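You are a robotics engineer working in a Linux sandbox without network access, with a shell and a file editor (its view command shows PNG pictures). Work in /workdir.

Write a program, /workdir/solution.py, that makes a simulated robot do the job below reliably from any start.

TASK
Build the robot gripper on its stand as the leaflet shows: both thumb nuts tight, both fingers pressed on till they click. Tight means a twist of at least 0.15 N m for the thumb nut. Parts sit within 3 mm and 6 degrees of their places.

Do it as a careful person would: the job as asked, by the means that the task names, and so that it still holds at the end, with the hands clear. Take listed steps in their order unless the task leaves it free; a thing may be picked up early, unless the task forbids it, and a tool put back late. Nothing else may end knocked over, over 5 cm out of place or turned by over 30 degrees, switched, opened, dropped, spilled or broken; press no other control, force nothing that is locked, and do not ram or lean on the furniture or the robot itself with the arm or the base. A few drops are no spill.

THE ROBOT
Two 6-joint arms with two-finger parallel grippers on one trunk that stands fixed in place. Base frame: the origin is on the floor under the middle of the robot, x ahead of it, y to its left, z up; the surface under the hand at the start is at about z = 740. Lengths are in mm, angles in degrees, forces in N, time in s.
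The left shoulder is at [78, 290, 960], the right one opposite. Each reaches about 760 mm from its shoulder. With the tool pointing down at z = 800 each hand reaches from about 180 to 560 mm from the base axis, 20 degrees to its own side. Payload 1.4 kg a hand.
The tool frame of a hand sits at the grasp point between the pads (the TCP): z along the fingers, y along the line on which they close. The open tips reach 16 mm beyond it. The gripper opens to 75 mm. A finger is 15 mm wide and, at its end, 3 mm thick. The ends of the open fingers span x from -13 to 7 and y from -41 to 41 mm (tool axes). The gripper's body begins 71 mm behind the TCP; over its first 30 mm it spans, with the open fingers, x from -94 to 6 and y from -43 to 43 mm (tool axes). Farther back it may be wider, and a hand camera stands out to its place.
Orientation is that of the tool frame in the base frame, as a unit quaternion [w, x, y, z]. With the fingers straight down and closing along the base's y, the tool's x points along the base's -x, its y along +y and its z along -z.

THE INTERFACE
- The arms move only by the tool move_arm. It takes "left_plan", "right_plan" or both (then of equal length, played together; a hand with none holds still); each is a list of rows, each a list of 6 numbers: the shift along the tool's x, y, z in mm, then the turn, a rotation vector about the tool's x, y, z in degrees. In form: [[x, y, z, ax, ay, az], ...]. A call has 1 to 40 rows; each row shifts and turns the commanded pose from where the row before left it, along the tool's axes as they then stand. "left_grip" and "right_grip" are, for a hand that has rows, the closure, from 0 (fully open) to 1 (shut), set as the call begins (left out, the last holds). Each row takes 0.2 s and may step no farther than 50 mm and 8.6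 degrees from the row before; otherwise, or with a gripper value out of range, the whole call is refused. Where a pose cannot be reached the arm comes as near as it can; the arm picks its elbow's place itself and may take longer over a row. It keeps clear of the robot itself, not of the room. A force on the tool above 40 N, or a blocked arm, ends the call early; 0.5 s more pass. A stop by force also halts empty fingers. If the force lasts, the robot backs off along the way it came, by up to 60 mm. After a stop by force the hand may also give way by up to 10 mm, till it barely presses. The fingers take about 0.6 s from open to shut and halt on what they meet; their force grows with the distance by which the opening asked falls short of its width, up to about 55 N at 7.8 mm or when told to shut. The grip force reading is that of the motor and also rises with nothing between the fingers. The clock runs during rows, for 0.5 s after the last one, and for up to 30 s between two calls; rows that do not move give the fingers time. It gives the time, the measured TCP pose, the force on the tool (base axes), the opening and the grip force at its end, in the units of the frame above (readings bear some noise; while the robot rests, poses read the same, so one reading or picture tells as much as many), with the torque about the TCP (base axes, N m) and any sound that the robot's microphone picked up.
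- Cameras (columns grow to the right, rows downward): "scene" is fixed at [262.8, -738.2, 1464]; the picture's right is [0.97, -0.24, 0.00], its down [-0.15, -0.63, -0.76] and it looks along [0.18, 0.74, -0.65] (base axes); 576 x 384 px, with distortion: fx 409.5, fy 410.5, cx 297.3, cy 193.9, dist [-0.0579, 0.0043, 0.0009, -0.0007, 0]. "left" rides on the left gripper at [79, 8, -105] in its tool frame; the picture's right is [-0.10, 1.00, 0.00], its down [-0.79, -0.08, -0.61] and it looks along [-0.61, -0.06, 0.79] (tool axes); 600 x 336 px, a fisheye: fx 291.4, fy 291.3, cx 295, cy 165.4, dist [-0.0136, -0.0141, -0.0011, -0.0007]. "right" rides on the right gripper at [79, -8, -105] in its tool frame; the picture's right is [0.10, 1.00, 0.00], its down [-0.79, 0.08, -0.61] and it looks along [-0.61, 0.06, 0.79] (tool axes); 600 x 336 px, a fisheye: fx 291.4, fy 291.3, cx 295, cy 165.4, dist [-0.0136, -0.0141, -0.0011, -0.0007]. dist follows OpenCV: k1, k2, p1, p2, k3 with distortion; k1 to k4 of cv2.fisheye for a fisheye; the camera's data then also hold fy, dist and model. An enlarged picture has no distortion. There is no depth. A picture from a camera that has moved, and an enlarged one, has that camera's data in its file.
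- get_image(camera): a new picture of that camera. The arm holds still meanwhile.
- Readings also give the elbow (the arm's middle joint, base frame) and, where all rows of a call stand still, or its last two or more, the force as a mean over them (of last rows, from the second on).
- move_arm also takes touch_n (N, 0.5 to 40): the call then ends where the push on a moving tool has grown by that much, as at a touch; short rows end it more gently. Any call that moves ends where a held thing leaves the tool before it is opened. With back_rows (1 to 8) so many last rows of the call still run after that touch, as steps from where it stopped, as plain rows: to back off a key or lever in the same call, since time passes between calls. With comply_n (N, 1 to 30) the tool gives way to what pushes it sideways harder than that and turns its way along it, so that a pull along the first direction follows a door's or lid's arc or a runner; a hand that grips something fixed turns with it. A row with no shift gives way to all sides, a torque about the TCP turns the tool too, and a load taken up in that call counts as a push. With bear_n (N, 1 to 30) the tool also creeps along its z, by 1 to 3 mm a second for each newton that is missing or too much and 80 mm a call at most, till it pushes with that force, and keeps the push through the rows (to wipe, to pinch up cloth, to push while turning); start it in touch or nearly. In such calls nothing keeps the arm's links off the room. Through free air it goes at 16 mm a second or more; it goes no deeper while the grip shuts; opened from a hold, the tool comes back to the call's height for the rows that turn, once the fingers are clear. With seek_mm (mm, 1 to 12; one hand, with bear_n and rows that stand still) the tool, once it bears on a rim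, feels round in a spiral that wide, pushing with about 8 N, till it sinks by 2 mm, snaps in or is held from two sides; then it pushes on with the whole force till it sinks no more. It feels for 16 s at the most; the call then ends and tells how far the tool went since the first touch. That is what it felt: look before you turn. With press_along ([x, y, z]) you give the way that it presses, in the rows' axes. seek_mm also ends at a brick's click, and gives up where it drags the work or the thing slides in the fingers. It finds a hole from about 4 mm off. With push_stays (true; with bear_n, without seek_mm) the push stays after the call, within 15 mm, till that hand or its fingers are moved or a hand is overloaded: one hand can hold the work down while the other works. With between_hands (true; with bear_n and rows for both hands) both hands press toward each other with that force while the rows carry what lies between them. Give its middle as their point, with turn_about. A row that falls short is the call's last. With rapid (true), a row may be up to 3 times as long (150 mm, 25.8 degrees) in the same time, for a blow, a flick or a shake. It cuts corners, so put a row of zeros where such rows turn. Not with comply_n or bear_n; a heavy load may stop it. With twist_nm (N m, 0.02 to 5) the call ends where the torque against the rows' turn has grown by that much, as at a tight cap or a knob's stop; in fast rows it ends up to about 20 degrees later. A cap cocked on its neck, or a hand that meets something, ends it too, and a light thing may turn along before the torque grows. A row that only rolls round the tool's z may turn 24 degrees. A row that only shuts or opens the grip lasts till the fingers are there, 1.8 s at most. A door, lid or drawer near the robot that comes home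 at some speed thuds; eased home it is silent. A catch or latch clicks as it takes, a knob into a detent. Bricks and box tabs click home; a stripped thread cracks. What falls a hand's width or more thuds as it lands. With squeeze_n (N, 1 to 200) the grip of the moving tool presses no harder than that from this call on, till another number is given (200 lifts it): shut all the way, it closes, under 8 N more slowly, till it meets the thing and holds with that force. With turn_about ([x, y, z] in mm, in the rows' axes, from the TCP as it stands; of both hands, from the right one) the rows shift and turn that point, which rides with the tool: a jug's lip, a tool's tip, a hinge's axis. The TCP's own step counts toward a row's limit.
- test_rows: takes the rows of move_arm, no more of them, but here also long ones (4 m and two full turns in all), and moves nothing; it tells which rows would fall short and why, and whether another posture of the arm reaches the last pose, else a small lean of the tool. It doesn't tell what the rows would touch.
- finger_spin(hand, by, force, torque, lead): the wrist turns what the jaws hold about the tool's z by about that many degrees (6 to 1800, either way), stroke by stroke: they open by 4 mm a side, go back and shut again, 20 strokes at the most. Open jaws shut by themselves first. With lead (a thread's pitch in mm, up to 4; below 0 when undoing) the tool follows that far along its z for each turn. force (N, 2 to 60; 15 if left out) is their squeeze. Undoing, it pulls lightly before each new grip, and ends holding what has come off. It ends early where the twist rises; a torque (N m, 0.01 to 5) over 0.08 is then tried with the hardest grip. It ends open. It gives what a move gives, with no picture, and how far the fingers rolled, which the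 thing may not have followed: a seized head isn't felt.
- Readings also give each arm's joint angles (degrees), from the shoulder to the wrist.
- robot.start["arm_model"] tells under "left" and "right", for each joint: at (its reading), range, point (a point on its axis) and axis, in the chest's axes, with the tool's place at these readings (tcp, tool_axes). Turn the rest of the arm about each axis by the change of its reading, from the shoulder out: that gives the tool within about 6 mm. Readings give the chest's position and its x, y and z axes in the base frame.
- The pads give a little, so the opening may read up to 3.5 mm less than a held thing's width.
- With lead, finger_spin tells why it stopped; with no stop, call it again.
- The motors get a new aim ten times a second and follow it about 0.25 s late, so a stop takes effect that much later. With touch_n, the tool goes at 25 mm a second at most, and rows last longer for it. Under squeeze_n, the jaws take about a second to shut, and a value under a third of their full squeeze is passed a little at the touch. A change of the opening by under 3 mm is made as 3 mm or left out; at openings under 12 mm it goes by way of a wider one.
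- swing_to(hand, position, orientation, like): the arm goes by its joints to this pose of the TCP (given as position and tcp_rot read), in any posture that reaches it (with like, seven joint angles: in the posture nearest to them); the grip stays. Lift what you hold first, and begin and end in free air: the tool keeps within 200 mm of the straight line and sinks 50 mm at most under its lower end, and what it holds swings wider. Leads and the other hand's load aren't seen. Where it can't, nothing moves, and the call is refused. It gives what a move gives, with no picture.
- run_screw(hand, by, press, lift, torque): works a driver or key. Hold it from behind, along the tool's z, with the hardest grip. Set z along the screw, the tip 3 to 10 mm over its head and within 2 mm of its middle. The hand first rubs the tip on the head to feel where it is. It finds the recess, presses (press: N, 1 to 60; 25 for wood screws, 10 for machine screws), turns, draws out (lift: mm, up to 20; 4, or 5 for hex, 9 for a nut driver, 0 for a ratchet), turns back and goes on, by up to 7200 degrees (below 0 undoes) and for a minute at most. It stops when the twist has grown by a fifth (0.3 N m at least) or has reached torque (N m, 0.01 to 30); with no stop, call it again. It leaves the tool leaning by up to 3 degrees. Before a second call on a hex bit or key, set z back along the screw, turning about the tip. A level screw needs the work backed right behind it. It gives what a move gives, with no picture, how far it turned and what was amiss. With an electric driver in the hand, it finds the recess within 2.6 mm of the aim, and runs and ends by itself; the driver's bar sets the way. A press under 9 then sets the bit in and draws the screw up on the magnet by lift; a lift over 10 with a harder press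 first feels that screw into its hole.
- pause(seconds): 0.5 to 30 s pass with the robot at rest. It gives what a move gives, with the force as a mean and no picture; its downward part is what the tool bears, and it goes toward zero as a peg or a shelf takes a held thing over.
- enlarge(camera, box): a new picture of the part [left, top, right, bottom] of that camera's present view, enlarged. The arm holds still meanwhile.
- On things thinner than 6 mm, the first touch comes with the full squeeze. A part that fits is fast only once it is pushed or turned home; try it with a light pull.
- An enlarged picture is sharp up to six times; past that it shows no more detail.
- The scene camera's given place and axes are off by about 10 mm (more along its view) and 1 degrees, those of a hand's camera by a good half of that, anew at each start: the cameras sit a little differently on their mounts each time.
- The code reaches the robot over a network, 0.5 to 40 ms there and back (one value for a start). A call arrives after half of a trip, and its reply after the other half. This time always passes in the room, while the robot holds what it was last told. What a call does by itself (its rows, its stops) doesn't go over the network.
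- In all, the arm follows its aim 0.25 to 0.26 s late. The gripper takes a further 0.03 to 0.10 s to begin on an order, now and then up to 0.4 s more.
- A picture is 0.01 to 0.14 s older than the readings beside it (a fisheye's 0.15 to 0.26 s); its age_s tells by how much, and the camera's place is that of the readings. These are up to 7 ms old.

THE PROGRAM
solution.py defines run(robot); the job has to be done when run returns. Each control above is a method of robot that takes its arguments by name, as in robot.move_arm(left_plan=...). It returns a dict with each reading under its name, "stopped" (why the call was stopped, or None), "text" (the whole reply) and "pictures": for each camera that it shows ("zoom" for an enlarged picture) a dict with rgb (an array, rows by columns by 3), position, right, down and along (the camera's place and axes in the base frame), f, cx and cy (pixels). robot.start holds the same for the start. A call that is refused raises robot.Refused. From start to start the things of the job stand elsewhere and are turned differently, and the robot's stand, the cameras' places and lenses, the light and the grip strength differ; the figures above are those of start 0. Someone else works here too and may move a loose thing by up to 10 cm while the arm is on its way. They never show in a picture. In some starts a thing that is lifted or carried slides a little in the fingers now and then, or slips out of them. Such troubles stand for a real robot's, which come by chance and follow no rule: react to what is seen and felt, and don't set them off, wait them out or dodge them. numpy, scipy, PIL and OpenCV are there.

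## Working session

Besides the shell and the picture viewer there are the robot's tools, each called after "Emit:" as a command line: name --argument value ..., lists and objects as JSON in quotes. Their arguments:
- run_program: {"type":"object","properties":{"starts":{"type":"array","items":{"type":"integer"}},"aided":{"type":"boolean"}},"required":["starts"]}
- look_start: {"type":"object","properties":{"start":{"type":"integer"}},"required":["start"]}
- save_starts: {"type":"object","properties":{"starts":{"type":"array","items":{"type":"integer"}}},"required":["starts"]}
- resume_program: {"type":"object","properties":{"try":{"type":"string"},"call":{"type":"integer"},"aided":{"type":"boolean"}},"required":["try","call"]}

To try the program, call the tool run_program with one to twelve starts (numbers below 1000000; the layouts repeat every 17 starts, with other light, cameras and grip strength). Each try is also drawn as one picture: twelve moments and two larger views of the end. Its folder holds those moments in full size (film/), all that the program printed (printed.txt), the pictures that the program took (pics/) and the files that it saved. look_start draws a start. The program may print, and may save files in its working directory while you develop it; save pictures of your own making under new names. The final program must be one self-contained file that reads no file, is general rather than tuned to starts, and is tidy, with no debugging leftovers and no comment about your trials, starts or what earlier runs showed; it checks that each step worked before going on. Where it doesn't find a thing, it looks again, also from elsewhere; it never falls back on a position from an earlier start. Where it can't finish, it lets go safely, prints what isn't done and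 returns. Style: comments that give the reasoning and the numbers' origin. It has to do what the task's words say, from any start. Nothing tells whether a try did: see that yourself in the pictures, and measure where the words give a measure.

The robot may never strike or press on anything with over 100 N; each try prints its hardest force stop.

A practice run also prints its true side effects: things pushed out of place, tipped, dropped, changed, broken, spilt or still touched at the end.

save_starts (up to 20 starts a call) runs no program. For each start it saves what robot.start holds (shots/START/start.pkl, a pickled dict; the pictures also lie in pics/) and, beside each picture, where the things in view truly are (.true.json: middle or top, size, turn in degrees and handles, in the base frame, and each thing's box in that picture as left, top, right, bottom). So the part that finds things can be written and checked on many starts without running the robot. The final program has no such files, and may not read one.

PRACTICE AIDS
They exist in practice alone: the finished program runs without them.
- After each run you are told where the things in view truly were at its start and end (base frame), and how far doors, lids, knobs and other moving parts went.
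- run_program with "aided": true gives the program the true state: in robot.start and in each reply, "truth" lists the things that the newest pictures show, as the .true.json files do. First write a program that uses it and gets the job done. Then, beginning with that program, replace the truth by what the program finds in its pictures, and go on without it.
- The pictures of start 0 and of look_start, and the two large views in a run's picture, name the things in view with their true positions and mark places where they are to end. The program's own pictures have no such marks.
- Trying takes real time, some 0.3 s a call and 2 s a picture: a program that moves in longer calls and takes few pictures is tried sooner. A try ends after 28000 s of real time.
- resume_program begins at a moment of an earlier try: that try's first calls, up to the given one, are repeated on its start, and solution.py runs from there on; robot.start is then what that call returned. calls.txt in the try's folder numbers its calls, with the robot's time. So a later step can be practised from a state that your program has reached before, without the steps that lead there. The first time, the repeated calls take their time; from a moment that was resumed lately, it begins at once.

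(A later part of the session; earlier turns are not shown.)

```bash
cd /workdir; cat src/e_arm.py
```

```text
from d_shapes import *


# ----------------------------------------------------------------------------------------------
# One arm: its readings, its errors, and moves that allow for the friction in its joints.
# ----------------------------------------------------------------------------------------------

# A joint follows only once its aim leads it by a dead band. Degrees, from slow moves both ways all
# over the workspace: a fixed part, and a part for each 300 mm of the hand's lever about the joint.
BAND = np.array([0.37, 0.05, 0.30, 0.60, 0.70, 0.58])
BAND_PER_LOAD = np.array([0.0, 0.92, 0.50, 0.90, 0.30, 0.0])
SAG = np.array([0.0, -0.08, -0.18, 0.0, 0.0, 0.0])  # where the middle of the band lies, for each 300 mm
STIFFNESS = np.radians([80.0, 80.0, 80.0, 10.0, 10.0, 10.0]) * 1000  # N mm for each degree of lead

# What sets the true pose apart from the read one, with usual values and their spread: the joints'
# zeros (6), their sag under the hand's weight (6), their play (6), the camera's seat on the hand (6),
# and the shift (3) and tilt (2) of the arm's foot.
USUAL_ERRORS = np.r_[0, 0, -0.5, 0, 0, 0, 0, 0.42, 0.49, 1.13, 1.84, 0, -0.19, -0.05, -0.02, -0.05, -0.12, -0.12,
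                     np.zeros(6), 2.77, -0.43, -2.37, 0, -0.86]
ERROR_SPREAD = np.r_[0.45, 0.2, 0.25, 2.7, 1.5, 2.2, 0.01, 0.1, 0.15, 0.2, 0.4, 0.01, np.full(6, 0.03),
                     4, 4, 9, 0.45, 0.45, 0.45, 1.3, 1.3, 1.3, 0.22, 0.22]

# The robot stops a hand that comes near its own body. These balls on the hand (x, y, z, radius) and
# this corner of the shoulder beam (x, lowest z, highest z) match what test_rows tells, to about 12 mm.
GUARD_BALLS = np.array([(-22, 32, -46, 34), (-22, -32, -46, 34), (-73, 0, -149, 46), (79, 0, -125, 15), (0, 0, 0, 6)], float)
GUARD_BEAM = 171, 800, 864
UPPER_ARM_RADIUS = 54


class Halt(Exception):
    """A step can't go on as planned."""


class Arm:
    def __init__(self, robot, side):
        self.robot, self.side = robot, side
        self.told = Chain(robot.start["arm_model"][side], np.array(robot.start["chest position"], float))
        # The readings are best for a hand that hangs 330 mm before its shoulder, whatever the zeros are.
        hanging = pose(rot_y(180), self.told.foot * [1, 1, 0] + [330, 0, 900])
        self.drift = self.told.jacobian(self.told.joints(hanging))[:3]
        self.errors = USUAL_ERRORS.copy()
        self.forget_fix()
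        self.lens = robot.start["pictures"][side]
        self.trim = np.zeros((2, 6))  # what the dead bands lately came to beyond BAND, backward and forward
        self.kick = np.tile([0.12, 0, 0, -0.1, -0.05, 0], (2, 1))  # the same for short pulses
        self.opening = OPEN  # as ordered
        self.greys = []  # the middling colour of each wide picture, which is the table's
        self.held, self.span = None, 0.0  # (thing, its pose in the tool frame), and its width there
        self.lost_aim = True  # the commanded pose is known only roughly until the next swing_to
        self.take(robot.start)
        self.aim = self.read.copy()
        self.told_mount = inv(self.told.tool(self.read)) @ camera_pose(self.lens)

    def take(self, reply):
        """Merge the joint readings (good to 0.04 degrees) with the pose reading (0.15 mm, 0.05 degrees)."""
        q = np.array(reply[self.side + "_joint angles"], float)[JOINTS]
        told = pose(Rotation.from_quat(np.roll(reply[self.side + "_tcp_rot"], -1)).as_matrix(),
                    reply[self.side + "_position"])
        T, weight = self.told.tool(q), np.repeat([0.04 / 0.15, 0.04 / 0.05], 3)
        J = self.told.jacobian(q) * weight[:, None]
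        miss = np.r_[told[:3, 3] - T[:3, 3], turn_of(told[:3, :3] @ T[:3, :3].T)] * weight
        self.read = q + np.linalg.solve(J.T @ J + np.eye(6), J.T @ miss)
        self.width = float(reply[self.side + "_width"])
        self.force = np.array(reply[self.side + "_contact_force"], float)
        self.moment = np.array(reply[self.side + "_moment"], float)
        self.reply = reply

    # The true pose ---------------------------------------------------------------------------

    def true_chain(self, errors):
        return self.told.as_built(errors[24:27] - self.drift @ errors[:6], errors[27:])

    def forget_fix(self):
        """Close pictures correct the chain for one place and posture; go back to the one for all places."""
        self.chain, self.fixed = self.true_chain(self.errors), False

    def loads(self, q):
        """The lever of the hand's weight about each joint, in units of 300 mm."""
        places, turns = self.told.links(q)
        weight = places[3] + 55 * turns[3][..., 2]
        levers = [np.sum((weight - p) * turns[0][..., 0], -1) for p in places[:3]]
        nod = -self.chain.sign * np.cross(turns[1][..., 0], weight - places[3])[..., 2]
        return np.stack([0 * nod] + levers + [nod, 0 * nod], -1) / 300

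    def band(self, q):
        return BAND + BAND_PER_LOAD * np.abs(self.loads(q))

    def lift(self, q):
        """The lead that bears the part in hand, which the robot's own controller knows nothing of."""
        weight = self.held[0].kind.mass * 9.81 if self.held else 0.0
        return np.degrees(self.told.jacobian(q)[2]) * weight / STIFFNESS

    def at_rest(self):
        """The aims that lie in the middle of the dead bands."""
        return self.read + SAG * self.loads(self.read) + self.lift(self.read)

    def slack(self):
        """Where each joint stands in its play, from -1 to 1."""
        return np.clip((self.aim - self.read) / (0.7 * self.band(self.read)), -1, 1)

    def bias(self, q, slack, errors=None):
        errors = self.errors if errors is None else errors
        return errors[:6] + errors[6:12] * self.loads(q) + errors[12:18] * slack

    def joints(self):
        return self.read + self.bias(self.read, self.slack())

    def tool(self):
        return self.chain.tool(self.joints())

    def mount(self, errors=None):
        return self.told_mount @ delta((self.errors if errors is None else errors)[18:24])

    def camera(self):
        return self.tool() @ self.mount()

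    def margin(self, q):
        """Degrees from true joint angles to the limits, which hold for the read ones; 3 mm to the
        robot's guard count as a degree."""
        read = q - self.errors[:6]
        (shoulder, elbow, _, wrist), turns = self.told.links(np.nan_to_num(read))
        balls = wrist[..., None, :] + (self.told.hand + GUARD_BALLS[:, :3]) @ np.swapaxes(turns[3], -1, -2)
        front, low, high = GUARD_BEAM
        beam = np.hypot(np.maximum(balls[..., 0] - front, 0), np.maximum(np.abs(balls[..., 2] - (low + high) / 2) - (high - low) / 2, 0))
        to, along = balls - shoulder[..., None, :], unit(elbow - shoulder)[..., None, :]
        upper = norm(to - np.maximum((to * along).sum(-1), -60)[..., None] * along) - UPPER_ARM_RADIUS
        return np.minimum(self.chain.margin(read), ((np.minimum(beam, upper) - GUARD_BALLS[:, 3]).min(-1) - 8) / 3)

    # Moves -----------------------------------------------------------------------------------

    def send(self, aims, opening=None, **options):
        """Play commanded joint angles, a row for each; steps that are too long for a row are split.
        Tells whether the call ran to its end."""
        rows, before, longest = [], self.aim, 3 if options.get("rapid") else 1
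        was = self.aim, self.read  # dev
        for aim in aims:
            for count in range(1, 60):
                tools = self.told.tool(np.linspace(before, aim, count + 1))
                steps = np.array([delta_of(inv(a) @ b) for a, b in zip(tools, tools[1:])])
                if norm(steps[:, :3]).max() < 49 * longest and norm(steps[:, 3:]).max() < 8.5 * longest:
                    break
            rows += steps.tolist()
            before = aim
        if opening is not None:
            self.opening = float(np.clip(opening, 0, OPEN))
        for first in range(0, len(rows), 40):
            order = {self.side + "_plan": rows[first:first + 40], self.side + "_grip": 1 - self.opening / OPEN}
            self.take(self.robot.move_arm(**order, **options))
            if self.reply["stopped"] or "out of reach" in self.reply["text"]:
                self.aim, self.lost_aim = self.read.copy(), True
                return False
        self.aim = np.array(before, float)
        DATA('send', side=self.side, was=was, aims=aims, read=self.read, band=self.band(self.read), loads=self.loads(self.read), held=self.held and self.held[0].kind.name, trim=self.trim, force=self.force)  # dev
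        return True

    def lead(self, path):
        """The aims under which the true joints follow a path: each moving joint is led by its dead
        band, and one that has nothing to do keeps its aim. Also gives each joint's last direction."""
        start = self.joints()
        path = np.vstack([start, path])
        moving = np.ptp(path, axis=0) > 0.025
        aims, way, now = [], np.zeros(6), self.aim - start
        for before, q in zip(path, path[1:]):
            way = np.where(moving & (np.abs(q - before) > 0.004), np.sign(q - before), way)
            band = self.band(q) + np.where(way > 0, self.trim[1], self.trim[0])
            aims.append(np.where(way != 0, q - self.bias(q, way) + way * band + self.lift(q), start + now))
        return np.array(aims), way

    def follow(self, path, opening=None, rest=1, free=True, **options):
        """Move along true joint angles, and stand still for rest rows. In free air, what the joints
        fall short by goes into the dead bands for the next move."""
        aims, way = self.lead(path)
        done = self.send(np.vstack([aims, np.tile(aims[-1], (rest, 1))]), opening, **options)
        DATA('follow', goal=path[-1], got=self.joints(), way=way, free=free, rest=rest, J=self.chain.jacobian(self.joints()))  # dev
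        if done and free and rest:
            short = np.clip((path[-1] - self.joints()) * way, -0.5, 0.5)
            self.trim = np.clip(self.trim + 0.35 * short * [way < 0, way > 0], -0.5, 0.5)
        return done

    def paced(self, corners, step=42.0):
        """A joint path through corners, at step mm a row, easing off toward its end."""
        corners = np.vstack([self.joints(), corners])
        fine = np.vstack([np.linspace(a, b, 12, endpoint=False) for a, b in zip(corners, corners[1:])] + [corners[-1]])
        tools = self.chain.tool(fine)
        turned = np.degrees(norm((tools[1:, :3, :3] - tools[:-1, :3, :3]).reshape(-1, 9)) / np.sqrt(2))
        along = np.r_[0, np.cumsum(np.maximum(norm(np.diff(tools[:, :3, 3], axis=0)), 5.6 * turned) + 1e-6)]
        marks, pace = [along[-1]], min(step, 3.0)
        while marks[-1] > 1.3 * pace:
            marks.append(marks[-1] - pace)
            pace = min(step, 2.4 * pace)
        return np.array([np.interp(marks[::-1], along, angle) for angle in fine.T]).T

    def straight(self, goal, start=None):
        """Joint angles along the straight line to a tool pose, 6 mm apart at most."""
        start = self.tool() if start is None else start
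        change = turn_of(goal[:3, :3] @ start[:3, :3].T)
        shares = np.linspace(0, 1, int(max(norm(goal[:3, 3] - start[:3, 3]) / 6, norm(change) / 3)) + 2)[1:]
        path = self.chain.joints(poses(np.array([turn(s * change) for s in shares]) @ start[:3, :3],
                                       start[:3, 3] + np.outer(shares, goal[:3, 3] - start[:3, 3])))
        if self.margin(path).min() < 0.5:
            raise Halt("out of the %s arm's reach" % self.side)
        return path

    def glide(self, goal, step=14.0, opening=None, **options):
        return self.follow(self.paced(self.straight(goal), step), opening, **options)

    def nudge(self, point, miss, tolerance):
        """Make up for a small miss (shift of a point, turn) with as few joints as will do, since each
        adds an error of its own. A joint that is led steadily sticks and then jumps by half a degree, so
        it gets a pulse instead; afterwards all aims rest in the middle of their dead bands."""
        J, miss = self.chain.jacobian(self.joints(), point) / tolerance[:, None], miss / tolerance
        cost, step = miss @ miss, None
        for mask in range(1, 64):
            used = (mask >> np.arange(6)) % 2 == 1
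            tried = np.zeros(6)
            tried[used] = np.linalg.solve(J[:, used].T @ J[:, used] + 0.02 * np.eye(used.sum()), J[:, used].T @ miss)
            left = np.sum((J @ tried - miss) ** 2) + np.sum((J * used * (0.04 + 0.15 * np.abs(tried))) ** 2)
            if left < cost:
                cost, step = left, tried
        if step is None:
            return False
        way, before = np.sign(step), self.joints()
        rest = self.at_rest()
        pulse = rest + way * (self.band(self.read) + np.where(way > 0, self.kick[1], self.kick[0])) + step / 0.75
        self.send([pulse, pulse, rest + step])
        short = np.clip((step - self.joints() + before) * way, -0.3, 0.3)
        self.kick = np.clip(self.kick + 0.8 * short * [way < 0, way > 0], -0.6, 1.0)
        LOG('   nudge', step, self.joints() - before)  # dev
        return True

    def push(self, point, force, rows=4):
        """Lead the joints so far that the hand pushes with a force (N, base axes) at a point."""
        torque = np.degrees(self.chain.jacobian(self.joints(), point)[:3].T @ force)
        aim = self.read + torque / STIFFNESS + np.tanh(torque / STIFFNESS / 0.3) * self.band(self.read)
        return self.send(np.vstack([np.linspace(self.aim, aim, rows + 1)[1:], aim, aim]))

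    def relax(self, rows=1, opening=None):
        """Take the lead off all joints, so that the hand bears on nothing."""
        return self.send(np.linspace(self.aim, self.at_rest(), rows + 1)[1:], opening)

    def wait(self, rows=1, opening=None, **options):
        return self.send(np.tile(self.aim, (rows, 1)), opening, **options)

    def find_aim(self):
        """Rows are steps from the commanded pose, which drifts from the one reckoned here by about 1 mm in
        30 calls, and which a stop leaves unknown. A swing to the very place of the hand fixes it again."""
        aim = self.at_rest()
        T = self.told.tool(aim)
        try:
            self.take(self.robot.swing_to(hand=self.side, position=T[:3, 3].tolist(),
                                          orientation=np.roll(Rotation.from_matrix(T[:3, :3]).as_quat(), 1).tolist(),
                                          like=np.insert(aim, 2, 0).tolist()))
        except self.robot.Refused:
            return
        if not self.reply["stopped"]:
            self.aim, self.lost_aim = aim, False

    # Pictures --------------------------------------------------------------------------------

    def pixel(self, point):
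        """Where a point (camera frame) lies in the plain fisheye picture."""
        angle = np.arctan2(norm(point[..., :2]), point[..., 2])
        bent = angle * (1 + sum(k * angle ** (2 * i + 2) for i, k in enumerate(self.lens["dist"])))
        return self.lens["f"] * bent[..., None] * unit(point[..., :2]) + [self.lens["cx"], self.lens["cy"]]

    def picture(self, centre, radius):
        """An enlarged picture of a ball round centre (base frame), with the state of the arm."""
        seen = apply(inv(self.camera()), centre)
        size = np.array(self.lens["rgb"].shape[1::-1])
        half = np.clip(self.lens["f"] * np.arctan(radius / norm(seen)), 50, size[1] / 2)  # 50: sixfold
        middle = np.clip(self.pixel(seen), half, size - half)
        box = np.r_[middle - half, middle + half].round().astype(int).tolist()
        picture = Picture(self.robot.enlarge(camera=self.side, box=box)["pictures"]["zoom"])
        picture.arm, picture.read, picture.slack = self, self.read.copy(), self.slack()
        picture.pose, picture.hand = self.camera(), (hand_model(round(self.width, 1)), inv(self.mount()))
        if radius >= 100 or not self.greys:
            self.greys.append(np.median(picture.logs[::4, ::4].reshape(-1, 3), 0))
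        picture.grey = np.median(self.greys, 0)
        return picture
```

```bash
cd /workdir; cat src/j_work.py
```

```text
from i_grasp import *


# ----------------------------------------------------------------------------------------------
# Taking parts up and setting them down.
# ----------------------------------------------------------------------------------------------

SQUEEZE = 35  # N: holds the heaviest part at any lean, and is far from crushing any


class Handler(Planner):
    def __init__(self, robot):
        super().__init__(robot)
        self.shunned = []

    def locate(self, arm, thing, W, reach, spread):
        """A close picture of a part that lies near W: its pose by that picture, and how likely that is."""
        model = thing.model
        picture = arm.picture(apply(W, model.middle), model.radius + reach + 6)
        hiders, back = self.hiders(picture, [thing]), inv(picture.pose)
        middle = apply(back @ W, model.middle)
        change, _ = best_shift(picture, [(model, back @ W)], reach * picture.f / middle[2], hiders, coarse=4)
        slid = on_plane(picture, picture.pixels(apply(change, middle)), apply(W, model.middle)[2])
        W, result = settle(picture, model, shift(*slid - apply(W, model.middle)) @ W, hiders, spread, (14, 7, 3))
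        KEEP('locate ' + thing.kind.name, picture, [(model, back @ W)] + hiders)  # dev
        return W, result.share * likeness(picture, model, back @ W, hiders)[0]

    def fetch(self, thing, h, site):
        """Take a part up. Tells whether that worked; if not, what is known of the table is up to date."""
        arm, hold, width = site.arm, site.holds.tools[h], site.holds.widths[h]
        part, tool, opening = site.choice(h)
        hold = inv(thing.pose) @ part @ hold
        self.travel(arm, arm.chain.joints(tool @ shift(0, 0, -STANDOFF)), opening, rest=0)
        arm.find_aim()
        W, likely = self.locate(arm, thing, thing.pose, 10, [4, 4, 2, 0.7, 0.7, 5])
        LOG(' hover', likely, delta_of(inv(thing.pose) @ W))  # dev
        if likely < 0.25:
            self.lose(thing)
            return False
        # The picture gives the part against the hand, so the arm is corrected rather than the table's height.
        arm.chain = arm.chain.moved(shift(0, 0, thing.middle()[2] - apply(W, thing.model.middle)[2]))
        thing.pose = self.level(thing, W)
        hold = self.nearest_turn(thing.kind, inv(thing.pose) @ tool, hold) @ hold
        if not arm.glide(thing.pose @ hold, 16, rest=2):
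            raise Halt("the %s hand met something" % arm.side)
        for _ in range(2):
            W, likely = self.locate(arm, thing, thing.pose, 5, [2, 2, 1, 0.5, 0.5, 3])
            goal = self.level(thing, W) @ self.nearest_turn(thing.kind, inv(self.level(thing, W)) @ arm.tool(), hold) @ hold
            miss = delta_of(inv(arm.tool()) @ goal)
            LOG(' at grip', likely, miss)  # dev
            if likely < 0.2:
                self.retreat(arm, thing)
                self.lose(thing)
                return False
            thing.pose = self.level(thing, W)
            if (np.abs(miss) < [2, 1.3, 2, 4, 6, 4]).all():
                break
            arm.nudge(arm.tool()[:3, 3], delta_of(goal @ inv(arm.tool())) * [0, 0, 0, 1, 1, 1] + np.r_[goal[:3, 3] - arm.tool()[:3, 3], 0, 0, 0], np.repeat([0.7, 2.0], 3))
        arm.wait(6, opening=0, squeeze_n=SQUEEZE)
        LOG(' shut', arm.width, width, arm.reply[arm.side + '_grasp_force'])  # dev
        if abs(arm.width - width + 1.2) > 3.5:
            arm.wait(2, opening)
            self.retreat(arm, thing)
            self.shunned.append((arm, site.holds.tools[h]))
            return False
        # The jaws have centred the part and squared it with their faces.
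        G = inv(arm.tool()) @ thing.pose
        G = pose(turn(np.degrees(np.cross(G[:3, :3] @ hold[:3, 1], Y)))) @ G
        arm.held, arm.span = (thing, shift(0, -apply(G, apply(hold, PINCH))[1], 0) @ G), width
        arm.glide(shift(0, 0, 28) @ arm.tool(), 9, rest=2)
        arm.forget_fix()
        return self.weigh_up(arm)

    def level(self, thing, W):
        """A measured pose, with the height and the lean that the part is known to have."""
        level = pose(rot_z(heading(W @ inv(thing.pose)))) @ thing.pose
        return shift(*(apply(W, thing.model.middle) - apply(level, thing.model.middle)) * [1, 1, 0]) @ level

    def nearest_turn(self, kind, A, B):
        """Of the turns that leave a part as it is, the one that brings B nearest to A."""
        M = A[:2, :3] @ B[:2, :3].T
        angle = np.degrees(np.arctan2(M[1, 0] - M[0, 1], M[0, 0] + M[1, 1]))
        return pose(rot_z(angle - wrap(angle, kind.period) if kind.period else angle))

    def weigh_up(self, arm):
        """Measure how a part sits in the jaws. It can have slid along them and swung about their axis."""
        thing, G = arm.held
        if arm.width < arm.span - 5:
            return self.dropped(arm)
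        model = thing.model
        picture = arm.picture(apply(arm.tool() @ G, model.middle), model.radius + 14)
        hiders, eye = self.hiders(picture, [thing]), inv(arm.mount())
        best = 0.0, G
        for swings, reach in (((0,), 3), (range(-40, 41, 8), 12)):
            slid = []
            for swing in swings:
                T = eye @ about(PINCH, [0, 0, 0, 0, swing, 0]) @ G
                change, score = best_shift(picture, [(model, T)], reach * picture.f / 140, hiders, coarse=4)
                moved = inv(eye)[:3, :3] @ (apply(change @ T, model.middle) - apply(T, model.middle))
                slid.append((score, shift(*moved * [1, 0, 1]) @ inv(eye) @ T))
            for _, guess in sorted(slid, key=lambda s: -s[0])[:3]:
                result = fit([(picture, model, hiders)], lambda v: [eye @ about(PINCH, v) @ guess], [3, 0.8, 3, 2, 4, 2])
                found = about(PINCH, result.values) @ guess
                best = max(best, (result.share * likeness(picture, model, eye @ found, hiders)[0], found), key=lambda b: b[0])
            if best[0] > 0.4:
                break
        LOG(' in hand', best[0], delta_of(shift(*-PINCH) @ best[1] @ inv(G) @ shift(*PINCH)), arm.width)  # dev
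        KEEP('hand ' + thing.kind.name, picture, [(model, eye @ best[1])] + hiders)  # dev
        if best[0] > 0.2:
            arm.held = thing, best[1]
        return True

    def dropped(self, arm):
        """A part has left the jaws: it has to be found again."""
        thing, G = arm.held
        thing.pose, arm.held = arm.tool() @ G, None
        LOG('DROPPED', thing)  # dev
        self.lose(thing)
        return False

    def lose(self, thing):
        """Look for a part that is not where it was, from there outward."""
        self.things = [t for t in self.things if t is not thing]
        self.last_seen = thing.middle()

    def retreat(self, arm, thing=None):
        """Draw an open hand away, upward or backward, whichever leaves more air."""
        start, ways = arm.tool(), []
        for share in (0.0, 0.5, 1.0):
            way = unit(share * -start[:3, 2] + (1 - share) * Z)
            for length in (60, 40, 20):
                line = [shift(*way * s) @ start for s in np.linspace(0, length, 6)[1:]]
                if arm.margin(arm.chain.joints(line[-1])) > 1:
                    gaps = [self.hand_gap(T, arm.width) for T in line]
                    ways.append((min(min(gaps), 5) + 0.05 * gaps[-1], line[-1]))
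                    break
        if ways:
            arm.glide(max(ways, key=lambda w: w[0])[1], 14, rest=1)

    def set_down(self, arm, part, opening):
        """Put the part in hand on the table and let go."""
        thing, G = arm.held
        tool = part @ inv(G)
        tool = shift(0, 0, max(0.0, self.table + 1 - apply(tool, hand_corners(opening))[:, 2].min())) @ tool
        self.travel(arm, arm.chain.joints(shift(0, 0, 28) @ tool), rest=0)
        # 1.5 mm more than the arm's model asks for makes sure that it touches; the arm gives way.
        arm.glide(shift(0, 0, -1.5) @ tool, 9, free=False)
        arm.wait(2, opening)
        arm.held, thing.pose, thing.likely = None, part, 1.0
        self.retreat(arm)


# ----------------------------------------------------------------------------------------------
# Fitting parts. The hand's own camera and the other hand's watch the part and its seat from two
# sides, which takes the arm's errors out and gives the depth that one camera lacks.
# ----------------------------------------------------------------------------------------------

GATE = 3.0  # a part is lined up this high over its rim


class Fitter(Handler):
    def assembly(self, skip=()):
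        return [t for t in self.things if (t.built or t is self.stand) and t not in skip]

    def post_watcher(self, arm, tools, thing, part):
        """Put the other hand where its camera sees a part at its rim, across the working camera's view."""
        watcher = self.other(arm)
        foot = thing.model.skin()[thing.model.skin()[:, 2] < 10]
        marks = apply(part, foot[self.random.choice(len(foot), 40)])
        focus, busy = marks.mean(0), [arm.chain.joints(T) for T in tools]
        q, eyes = self.viewpoints(watcher, focus, (200, 380), (15, 50), aside=(-20, 20), above=(4, 22), count=6000)
        stays = apply(inv(watcher.camera()), focus)
        if abs(stays[0]) < 0.5 * stays[2] and 0 < stays[1] < 0.45 * stays[2]:
            q, eyes = np.vstack([q, watcher.joints()]), np.vstack([eyes, watcher.camera()[:3, 3]])
        across = unit(focus - eyes) @ unit(focus - (tools[0] @ arm.mount())[:3, 3])
        costs = 5 * across ** 2 + norm(focus - eyes) / 150 + 0.3 * self.effort(watcher, q)
        hand = hand_model(round(arm.width))
        balls, radii = arm_balls(arm, busy[0])[np.r_[2:9, -2, -1], None], BALL_RADII[np.r_[2:9, -2, -1], None]

        def hidden(eye):
            rays = marks - eye
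            share = np.clip(((balls - eye) * rays).sum(-1) / (rays * rays).sum(-1), 0, 1)
            lost = (norm(eye + share[..., None] * rays - balls) < radii).any(0)
            lost |= hand.hit(apply(inv(tools[0]), eye), rays @ tools[0][:3, :3])[0] < 0.99
            return (lost | self.hidden(eye, marks)).mean()

        apart = np.min([self.arms_gap(watcher, q, b) for b in busy], 0) > 40
        apart &= (watcher.chain.tool(q)[:, 2, :3] @ hand_corners(OPEN).T).min(1) + watcher.chain.tool(q)[:, 2, 3] > self.table + 45
        picks = np.flatnonzero(apart)[np.argsort(costs[apart])[:200]]
        costs = np.array([costs[k] + 6 * hidden(eyes[k]) for k in picks])
        found = self.go_first(watcher, q[picks], costs)
        LOG(' watcher', found, len(q), len(picks), norm(focus - watcher.camera()[:3, 3]), hidden(watcher.camera()[:3, 3]), unit(focus - watcher.camera()[:3, 3]) @ unit(focus - (tools[0] @ arm.mount())[:3, 3]))  # dev
        return [watcher] if found else []

    def observe(self, arms, thing, step, slip=1.0):
        """Fit the assembly and a part to a picture from each of the arms. This corrects the arms for
        the time being, the part's pose (in the jaws, if it is held), and that of the part it goes on.
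        slip scales how far the part may have moved. Tells how well the part's edges matched."""
        holder = self.holder(thing)
        where = lambda: holder.tool() @ holder.held[1] if holder else thing.pose
        mate = self.placed[step.on] if step.on and step.on.kind is not MOTOR else None
        rim = apply(step.seat(self), [0, 0, step.rim])
        reach = np.vstack([apply(where(), thing.model.corners), rim - 15, rim + 15])
        centre = (reach.min(0) + reach.max(0)) / 2
        pictures = [arm.picture(centre, norm(reach - centre).max() + 12) for arm in arms]
        for picture in pictures:
            if not picture.arm.fixed:
                back = inv(picture.pose)
                solids = [(t.model, back @ t.pose) for t in self.assembly([thing])]
                change, _ = best_shift(picture, solids, 7 * picture.f / norm(apply(back, centre)),
                                       self.hiders(picture, self.assembly([thing])), coarse=4)
                picture.arm.chain = picture.arm.chain.moved(shift(*centre - apply(picture.pose @ change @ back, centre)))
                picture.pose = picture.arm.camera()
        terms, owners = [], []
        for k, picture in enumerate(pictures):
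            for t in [thing] + self.assembly([thing]):
                terms.append((picture, t.model, self.hiders(picture, [t])))
                owners.append((k, t))
        spread = [([0.7] * 3 + [0.1] * 3) if arm.fixed else ([2.5] * 3 + [0.4] * 3) for arm in arms]
        spread += [slip * np.array([1.5, 0.5, 1.5, 1, 2, 1] if holder else [1, 1, 1, 2, 2, 2])]
        spread += [[1, 1, 0.4, 1.2, 1.2, 1.5]] if mate else []
        tool, n = holder and holder.tool(), len(arms)

        def changes(v):
            fixes = [about(centre, six) for six in v.reshape(-1, 6)[:n]]
            if holder:
                grip = about(PINCH, v[6 * n:]) @ holder.held[1]
                moved = {thing: fixes[arms.index(holder)] @ tool @ grip}
            else:
                grip, moved = None, {thing: about(thing.middle(), v[6 * n:]) @ thing.pose}
            if mate:
                moved[mate] = about(rim, v[-6:]) @ mate.pose
            return fixes, grip, moved

        def places(v):
            fixes, _, moved = changes(v)
            backs = [inv(fix @ picture.pose) for fix, picture in zip(fixes, pictures)]
            return [backs[k] @ moved.get(t, t.pose) for k, t in owners]

        result = fit(terms, places, np.concatenate(spread), (16, 8, 3), 6.0)
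        fixes, grip, moved = changes(result.values)
        for k, picture in enumerate(pictures): KEEP('observe ' + thing.kind.name, picture, [(t.model, T) for (j, t), T in zip(owners, places(result.values)) if j == k] + self.hiders(picture, self.assembly() + [thing]))  # dev
        for arm, fix in zip(arms, fixes):
            DATA('fix', side=arm.side, read=arm.read, aim=arm.aim, tool=fix @ arm.tool(), was=arm.tool(), fixed=arm.fixed, J=arm.chain.jacobian(arm.joints()))  # dev
            arm.chain, arm.fixed = arm.chain.moved(fix), True
        for t, W in moved.items():
            t.pose = W
        if holder:
            holder.held = thing, grip
        LOG('  observe', ['%s:%d/%.2f' % (t.kind.name[:4] if t.kind else 'stand', c, s) for (_, t), c, s in zip(owners, result.counts, result.shares) if c > 15], result.values.round(1))  # dev
        own = [(count, share) for (_, t), count, share in zip(owners, result.counts, result.shares) if t is thing]
        return sum(c * s for c, s in own) / max(1, sum(c for c, _ in own))

    def offset(self, thing, step):
        """The seat, turned as the part is, and the part's miss: shift of its foot and turn, in base axes."""
        holder = self.holder(thing)
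        W, seat = holder.tool() @ holder.held[1] if holder else thing.pose, step.seat(self)
        seat = seat @ self.nearest_turn(thing.kind, inv(seat) @ W, np.eye(4))
        return seat, np.r_[W[:3, 3] - seat[:3, 3], turn_of(W[:3, :3] @ seat[:3, :3].T)]

    def line_up(self, arm, cameras, step):
        """Bring the part in hand to the gate. From there it is dipped in by the shoulder alone, as other
        joints would first have to cross their dead bands; the gate lies where that arc begins."""
        thing = arm.held[0]
        length = max(np.abs(thing.model.corners[:, :2]).max(), 1)
        tolerance = np.array([0.4 * step.play] * 2 + [1.2] + [min(1.0, 35 / length)] * 2
                             + [np.degrees(0.4 * step.play / length) if thing.kind.period else 2])
        seen, nudges = False, 0
        for attempt in range(16):
            seat, miss = self.offset(thing, step)
            point = seat[:3, 3] + miss[:3]
            arc = arm.chain.jacobian(arm.joints(), point)[:3, 1]
            up = unit(seat[:3, 2])
            miss[:3] -= step.rim * up + arc / arc[2] * np.clip(miss[2] - step.rim, GATE - 0.7, GATE + 2.5)
            LOG('  gate', miss)  # dev
            if norm(miss[:3]) > 6 or norm(miss[3:]) > 5:
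                arm.glide(about(point, -miss + [0, 0, 1.5, 0, 0, 0]) @ arm.tool(), 12, rest=1)
                arm.relax()
                seen = False
            elif not seen:
                self.observe(cameras, thing, step)
                seen = True
            elif (np.abs(miss) < (1.2 + 0.08 * attempt) * tolerance).all() or not arm.nudge(point, -miss, tolerance):
                if nudges < 1:
                    break
                seen, nudges = False, -2
            else:
                nudges += 1
            self.check_hold(arm)

    def check_hold(self, arm):
        if arm.width < arm.span - 5:
            self.dropped(arm)
            raise Halt("a part slipped from the %s hand" % arm.side)

    def dip(self, arm, step, height):
        """Lower the part in hand from the gate to a height over its seat. Gives the height that it reached."""
        thing = arm.held[0]
        seat, miss = self.offset(thing, step)
        q, path = arm.joints(), []
        if miss[2] > step.rim:
            fall = arm.chain.jacobian(q, seat[:3, 3] + miss[:3])[2, 1]
            path = list(q + np.outer([0.4, 0.7, 1], [0, (step.rim - 2 - miss[2]) / fall, 0, 0, 0, 0]))
        goal = seat @ shift(0, 0, height) @ inv(arm.held[1])
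        start = arm.chain.tool(path[-1]) if path else arm.tool()
        arm.follow(np.vstack(path + [arm.straight(goal, start)]), free=False)
        self.check_hold(arm)
        LOG('  dip to', height, self.offset(thing, step)[1], arm.force)  # dev
        return self.offset(thing, step)[1][2]

    def fit_part(self, arm, step, part, opening):
        """Put the part in hand into its seat, let go, and see whether it sits."""
        thing, G = arm.held
        over = lambda height: shift(0, 0, height) @ part @ inv(arm.held[1])
        cameras = [arm] + self.post_watcher(arm, [over(step.rim + GATE), over(step.clear + 6)], thing, shift(0, 0, step.rim + GATE) @ part)
        self.travel(arm, arm.chain.joints(over(step.clear + 6)), rest=0)
        arm.find_aim()
        self.check_hold(arm)
        if self.observe([arm], thing, step, 1.5) < 0.3:
            self.weigh_up(arm)
        for attempt in range(6):
            self.line_up(arm, cameras, step)
            drop = step.drop(inv(arm.held[1]), arm.span)
            trial = max(drop - 2, step.rim - 10)
            height = self.dip(arm, step, trial)
            if height < trial + 3.5 and trial > drop - 2:
                height = self.dip(arm, step, drop - 2)
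            self.observe(cameras, thing, step)
            height = self.offset(thing, step)[1][2]
            LOG(' down', self.offset(thing, step)[1])  # dev
            if height < max(drop + 1.5, step.rim - 4):
                break
            arm.glide(shift(0, 0, step.rim + GATE + 2 - height) @ arm.tool(), 6)
        else:
            raise Halt("the %s won't go in" % thing.kind.name)
        arm.relax()
        arm.wait(2, opening)
        seat, miss = self.offset(thing, step)
        arm.held, thing.pose = None, shift(*miss[:2], 0) @ seat
        self.retreat(arm)
        self.observe(cameras, thing, step, 1.5)
        seat, miss = self.offset(thing, step)
        LOG('SEATED', thing.kind.name, miss)  # dev
        thing.built, self.placed[step] = True, thing
        thing.pose = shift(*miss[:2], 0) @ seat @ pose(rot_z(miss[5]))
        for hand in self.arms:
            hand.forget_fix()

    def do_step(self, step):
        for _ in range(12):
            holder = next((arm for arm in self.arms if arm.held), None)
            thing = holder.held[0] if holder else min(self.loose(step.kind), key=lambda t: norm(t.middle() - step.seat(self)[:3, 3]))
            h, site = self.plan(thing, step, self.shunned)
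            part, _, opening = site.choice(h)
            if not holder:
                if not self.fetch(thing, h, site) and thing not in self.things:
                    raise Halt("fetch failed")
            elif site.step:
                return self.fit_part(holder, step, part, opening)
            else:
                self.set_down(holder, part, opening)
```

```bash
cd /workdir; cat src/i_grasp.py
```

```text
from h_find import *


# ----------------------------------------------------------------------------------------------
# Choosing grips: which arm takes a part how, and whether it has to set it down on the way.
# ----------------------------------------------------------------------------------------------

STANDOFF = 55.0  # the hand stops this far short of a part, to look at it
REGRASP = 7.0  # what setting a part down and taking it anew costs, on the scale of the grips' costs


class Stuck(Halt):
    """There is no way on from here that the planner knows."""


class Holds:
    """Ways to hold a part: for each the tool's pose in the part's frame, the width and a cost."""

    def __init__(self, found, taken=False):
        self.found = found
        self.tools, self.widths, self.costs = (np.array(v, float) for v in zip(*found))
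        self.corners = np.array([apply(T, hand_corners(w + 10)) for T, w in zip(self.tools, self.widths)])
        self.taken = np.arange(len(found)) >= len(found) - taken  # the last one may be the grip that a hand has now


def own_depth(model, T, width):
    """How far a hand at T, in a part's frame, keeps off that part; its body has to keep 4 mm more."""
    inside = apply(inv(T), model.skin())
    return min(hand_depth(inside, width).min(), BODY_BULK.depth(inside).min() - 4)


@lru_cache(maxsize=None)
def holds_of(kind):
    found = []
    for axis, width, point, cost in kind.grips:
        for y in (axis, -axis):
            for angle in range(0, 360, 10):
                z = turn(angle * y) @ np.roll(axis, 1)
                R = np.c_[np.cross(y, z), y, z]
                T = pose(R, point - R @ PINCH)
                found.append((T, width, cost))
                # Where the part lies too low for that, the jaws take less of it and keep 2.5 mm off the table.
                for rest in kind.rests:
                    rise = 2.5 - apply(rest @ T, hand_corners(width))[:, 2].min()
                    if 0.7 < rise < 7.5 and abs(rest[2, :3] @ y) < 0.1 and rest[2, :3] @ z < -0.5:
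                        found.append((shift(*rise * rest[2, :3]) @ T, width, cost + 0.2 * rise))
    # The jaws have to close on the right place even if the hand comes 2 mm too far.
    return Holds([(T, width, cost) for T, width, cost in found if own_depth(kind.model, T @ shift(0, 0, 2), width) > -0.6])


class Site:
    """A pose at which an arm is to take or leave a part, with a cost for each hold. The costs come
    from the reach alone at first; check() adds what the surroundings allow."""

    def __init__(self, room, arm, thing, holds, W, extra=0.0, step=None):
        self.room, self.arm, self.thing, self.holds, self.step = room, arm, thing, holds, step
        self.parts, self.checked = W @ thing.kind.turns, {}
        self.tools = self.parts[:, None] @ holds.tools
        floor = np.array([(holds.corners @ P[2, :3]).min(1) + P[2, 3] for P in self.parts]) - room.table
        usable = (self.tools[..., 2, 2] < -0.15) & (floor > np.where(holds.taken, -10, 1.8))
        tools = self.tools[usable]
        raised, backed = shift(0, 0, step.clear + 8 if step else 30) @ tools, tools @ shift(0, 0, -STANDOFF)
        margin = np.min([arm.margin(arm.chain.joints(T)) for T in ([tools, raised] if step else [tools, raised, backed])], 0)
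        margin += 2.5 * np.broadcast_to(holds.taken, usable.shape)[usable]
        leaning = np.degrees(np.arccos(np.clip(-tools[:, 2, 2], -1, 1)))
        # The camera sees best from 20 to 60 degrees above a part; from straight above the jaws hide its foot.
        view = np.degrees(np.arcsin(unit(tools[:, :3, :3] @ (arm.mount()[:3, 3] - PINCH))[:, 2]))
        cost = (leaning / 45) ** 2 + (np.maximum(16 - margin, 0) / 7) ** 2 + np.maximum(4 - floor[usable], 0) / 2
        cost += np.maximum(np.abs(view - 40) - 22, 0) / (10 if step else 25)
        self.table = np.full(usable.shape, np.inf)
        self.table[usable] = np.where(margin > 4, cost + extra, np.inf)
        self.costs = self.table.min(0)

    def check(self, h):
        """Settle the cost of a hold, and the best of the part's equal turns for it."""
        room, width, best = self.room, self.holds.widths[h], (np.inf, None, None)
        least = 0.3 if self.holds.taken[h] else 2.0
        for s in np.argsort(self.table[:, h]):
            if self.table[s, h] >= best[0]:
                break
            T = self.tools[s, h]
            if self.step:
                way = [shift(0, 0, up) @ T for up in np.arange(self.step.drop(self.holds.tools[h], width), self.step.clear + 8, 15)]
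            else:
                way = [T, T @ shift(0, 0, -0.4 * STANDOFF), T @ shift(0, 0, -STANDOFF), shift(0, 0, 15) @ T]
            shut = min([room.hand_gap(W, width, [self.thing], floor=False) for W in way[:None if self.step else 1]], default=0.0)
            for spare, dearer in ((12, 0), (7, 0.7)) if self.step else ((22, 0), (11, 1.0)):
                opening, gap = min(width + spare, OPEN), shut
                for W in way:
                    if gap >= least:
                        gap = min(gap, room.hand_gap(W, opening, [self.thing], floor=False))
                cost = self.table[s, h] + dearer + (max(7 - gap, 0) / 3) ** 2
                if gap >= least and cost < best[0] and room.link_gap(self.arm, self.arm.chain.joints(T)) > 8:
                    best = min(best, (cost + self.blind(s, T), s, opening), key=lambda b: b[0])
        self.costs[h], self.checked[h] = best[0], best[1:]

    def blind(self, s, T):
        """The cost of what other things hide of the part from the hand's camera."""
        if self.step:
            return 0.0
        skin = self.thing.model.skin()
        marks = apply(self.parts[s], skin[::len(skin) // 24])
        eyes = [(T @ shift(0, 0, -back) @ self.arm.mount())[:3, 3] for back in (0, STANDOFF)]
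        return 6 * sum(self.room.hidden(eye, marks, [self.thing]).mean() ** 2 for eye in eyes)

    def choice(self, h):
        """The part's pose, the tool's pose and the opening for a checked hold."""
        s, opening = self.checked[h]
        return self.parts[s], self.tools[s, h], opening


class Planner(Finder):
    def __init__(self, robot):
        super().__init__(robot)
        self.placed = {}  # the part that each finished step has put in

    def free_spots(self, thing):
        """The roomiest place in each of five strips of the table, from right to left."""
        spots = []
        for middle in (-280, -130, 0, 130, 280):
            grid = np.array([(x, middle + y, self.table + 8) for x in range(240, 481, 20) for y in range(-60, 61, 20)])
            room = np.min([bulk_of(t.model).depth(apply(inv(t.pose), grid)) - (50 if t is self.stand else 0)
                           for t in self.standing([thing])] + [wall.depth(grid) - 40 for wall in self.walls], 0)
            score = np.minimum(room, thing.model.radius + 60) - 0.1 * norm(grid[:, :2] - [340, middle])
            if room[score.argmax()] > 0.3 * thing.model.radius + 15:
                spots.append(grid[score.argmax()] - [0, 0, 8])
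        return spots

    def stopovers(self, thing):
        """Poses in which a part could be set down, with what each costs beyond a plain regrasp."""
        kind, found = thing.kind, []
        for spot in self.free_spots(thing):
            for k, rest in enumerate(kind.rests):
                upright = abs(rest[2, 2]) > 0.99
                for angle in range(0, (kind.period or 1) if upright else 360, 30):
                    W = pose(rot_z(angle)) @ rest
                    W = shift(*spot) @ shift(*-apply(W, kind.model.middle)[:2]) @ W
                    if self.part_gap(kind.model, W, [thing], floor=False) > 15:
                        found.append((W, (0.0 if k == 0 or kind is FINGER and k == 1 else 1.0) + 2.0 * (kind is BOARD)))
        return found

    def plan(self, thing, step=None, shunned=()):
        """The next leg of the cheapest way to bring a part to its seat, or with no step to a free spot:
        (hold, site), where it is to be taken or, if it is in hand, left. shunned lists the holds that
        have failed, as (arm, tool's pose in the part)."""
        holds, holder = holds_of(thing.kind), self.holder(thing)
        if holder:
            holds = Holds(holds.found + [(inv(holder.held[1]), holder.span, 0.0)], taken=True)
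        own = np.array([np.where(holds.taken, np.inf, holds.costs)] * 2)
        for arm, T in shunned:
            own[self.arms.index(arm)] += 2.0 * (norm((holds.tools[:, :3, :3] - T[:3, :3]).reshape(-1, 9)) < 0.4)
        starts = None if holder else [Site(self, arm, thing, holds, thing.pose) for arm in self.arms]
        cost, sites = np.inf, [[], []]
        if step:
            sites = [[Site(self, arm, thing, holds, step.seat(self), step=step)] for arm in self.arms]
            cost, path = self.cheapest(holder, starts, sites, np.zeros(1), own)
        if cost > REGRASP + 4:
            stops = self.stopovers(thing)
            sites = [known + [Site(self, arm, thing, holds, *s) for s in stops] for arm, known in zip(self.arms, sites)]
            final = np.r_[0, np.full(len(stops), np.inf)] if step else np.zeros(len(stops))
            cost, path = self.cheapest(holder, starts, sites, final, own)
        if cost == np.inf:
            raise Stuck("no grip brings the %s to its place" % thing.kind.name)
        LOG('plan', thing, cost, [(s.arm.side[0], 'seat' if s.step else s.choice(h)[0][:2, 3].round(), int(holds.widths[h]), round(180 - lean(s.choice(h)[1])), s.costs[h]) for h, s in path])  # dev
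        return path[0]

    def cheapest(self, holder, starts, sites, final, own):
        """Shortest path over sites and holds. sites lists the same poses for each arm, and final is 0
        for those where the path may end. The sites on the best path are checked until it stands."""
        between = np.array([[site.costs for site in row] for row in sites]).reshape(2, len(final), own.shape[1])
        for _ in range(3000 if len(final) else 0):
            # With n regrasps left: the cost to come for a part left at each site, and for one in hand.
            onward, ahead = [final], [(between + final[:, None]).min(1)]
            for _ in range(3 if final.max() > 0 else 0):
                onward.append(np.minimum(final, (between + (own + ahead[-1])[:, None]).min((0, 2)) + REGRASP))
                ahead.append((between + onward[-1][:, None]).min(1))
            if holder:
                total = np.full(own.shape, np.inf)
                total[self.arms.index(holder), -1] = ahead[-1][self.arms.index(holder), -1]
            else:
                total = np.array([site.costs for site in starts]) + own + ahead[-1]
            if total.min() == np.inf:
                break
            a, h = np.unravel_index(total.argmin(), total.shape)
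            path = [] if holder else [(a, None, h)]
            for n in reversed(range(len(onward))):
                m = (between[a, :, h] + onward[n]).argmin()
                path.append((a, m, h))
                if final[m] == 0:
                    break
                a, h = np.unravel_index((between[:, m] + own + ahead[n - 1]).argmin(), own.shape)
                path.append((a, m, h))
            legs = [(h, starts[a] if m is None else sites[a][m]) for a, m, h in path]
            if all(h in site.checked for h, site in legs):
                return total.min(), legs
            for (a, m, h), (_, site) in zip(path, legs):
                if h not in site.checked:
                    site.check(h)
                    if m is not None:
                        between[a, m, h] = site.costs[h]
        return np.inf, None

    def ease(self, thing):
        """What the best grip on a part costs where it lies."""
        best = np.inf
        for arm in self.arms:
            site = Site(self, arm, thing, holds_of(thing.kind), thing.pose)
            for h in np.argsort(site.costs + site.holds.costs):
                if site.costs[h] + site.holds.costs[h] >= best:
                    break
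                site.check(h)
                best = min(best, site.costs[h] + site.holds.costs[h])
        return best

    def walled_in(self):
        """Loose parts by the stand that the growing gripper would shut off before their turn."""
        found, things, placed = [], self.things, self.placed
        self.things, self.placed = [t for t in things if t.built or not t.kind], dict(placed)
        for step in (s for s in STEPS if s not in placed):
            near = [t for t in things if t.kind is step.kind and not t.built and norm(t.middle() - self.stand.middle()) < 170]
            found += [t for t in near if t not in found and self.ease(t) > 6]
            self.placed[step] = Thing(step.kind, step.seat(self))
            self.things.append(self.placed[step])
        self.things, self.placed = things, placed
        return found


# ----------------------------------------------------------------------------------------------
# The leaflet's steps.
# ----------------------------------------------------------------------------------------------

class Step:
    """Put a part at a place in the stand's frame, or in the frame of the part from an earlier step.

    rim: the height over the seat at which the part meets its guide; play: how far off it may be there.
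    clear: the height from which it is lowered straight. flush: it is as wide as what it sits on."""

    def __init__(self, kind, place, rim, play, clear=0.0, flush=False, on=None, thread=0.0):
        self.kind, self.place, self.rim, self.play, self.flush, self.on = kind, place, rim, play, flush, on
        self.clear, self.thread = max(clear, rim + 10), thread

    def seat(self, room):
        return (room.placed[self.on].pose if self.on else room.stand.pose) @ self.place

    def drop(self, hold, width):
        """Jaws that reach below a flush part let go of it this high, and it slides home on the studs."""
        return max(0.0, 2.0 - apply(hold, hand_corners(width))[:, 2].min()) if self.flush else 0.0


HALF = pose(rot_z(180))
MOTOR_STEP = Step(MOTOR, shift(0, 0, 37.6), 10, 0.5, clear=25)
DECK_STEP = Step(DECK, shift(0, 0, 79.9), 35.4, 1.2, flush=True)
RACK_STEPS = [Step(RACK, T @ shift(-16, -17.5, 85.9), 10.6, 0.6, clear=32) for T in (np.eye(4), HALF)]
FINGER_STEPS = [Step(FINGER, shift(-5.5, 9.55, 22), 12, 1.0, on=step) for step in RACK_STEPS]
MAST_STEP = Step(MAST, shift(0, -58, 30.2), 14, 0.7)
STEPS = [MOTOR_STEP,
         Step(CAPACITOR, shift(32, 0, 37.6), 7.8, 0.5, clear=45),
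         Step(BOARD, shift(-32, 0, 37.6), 10.7, 0.5, clear=45),
         Step(SHELL, shift(0, 0, 33.9), 3.7, 1.3, clear=92),
         DECK_STEP,
         Step(PINION, shift(0, 0, 48.3), 9.7, 1.0, on=MOTOR_STEP),
         *RACK_STEPS,
         Step(COVER, shift(0, 0, 96.5), 23.4, 1.0, flush=True),
         *[Step(NUT, shift(x, 0, 108.3), 7, 1.0, thread=6.0) for x in STUDS],
         *FINGER_STEPS,
         *[Step(PAD, shift(0, 8.6, 46), 20, 0.6, on=step) for step in FINGER_STEPS],
         MAST_STEP,
         Step(CAMERA, shift(0, 0, 46), 14, 0.6, on=MAST_STEP)]
```

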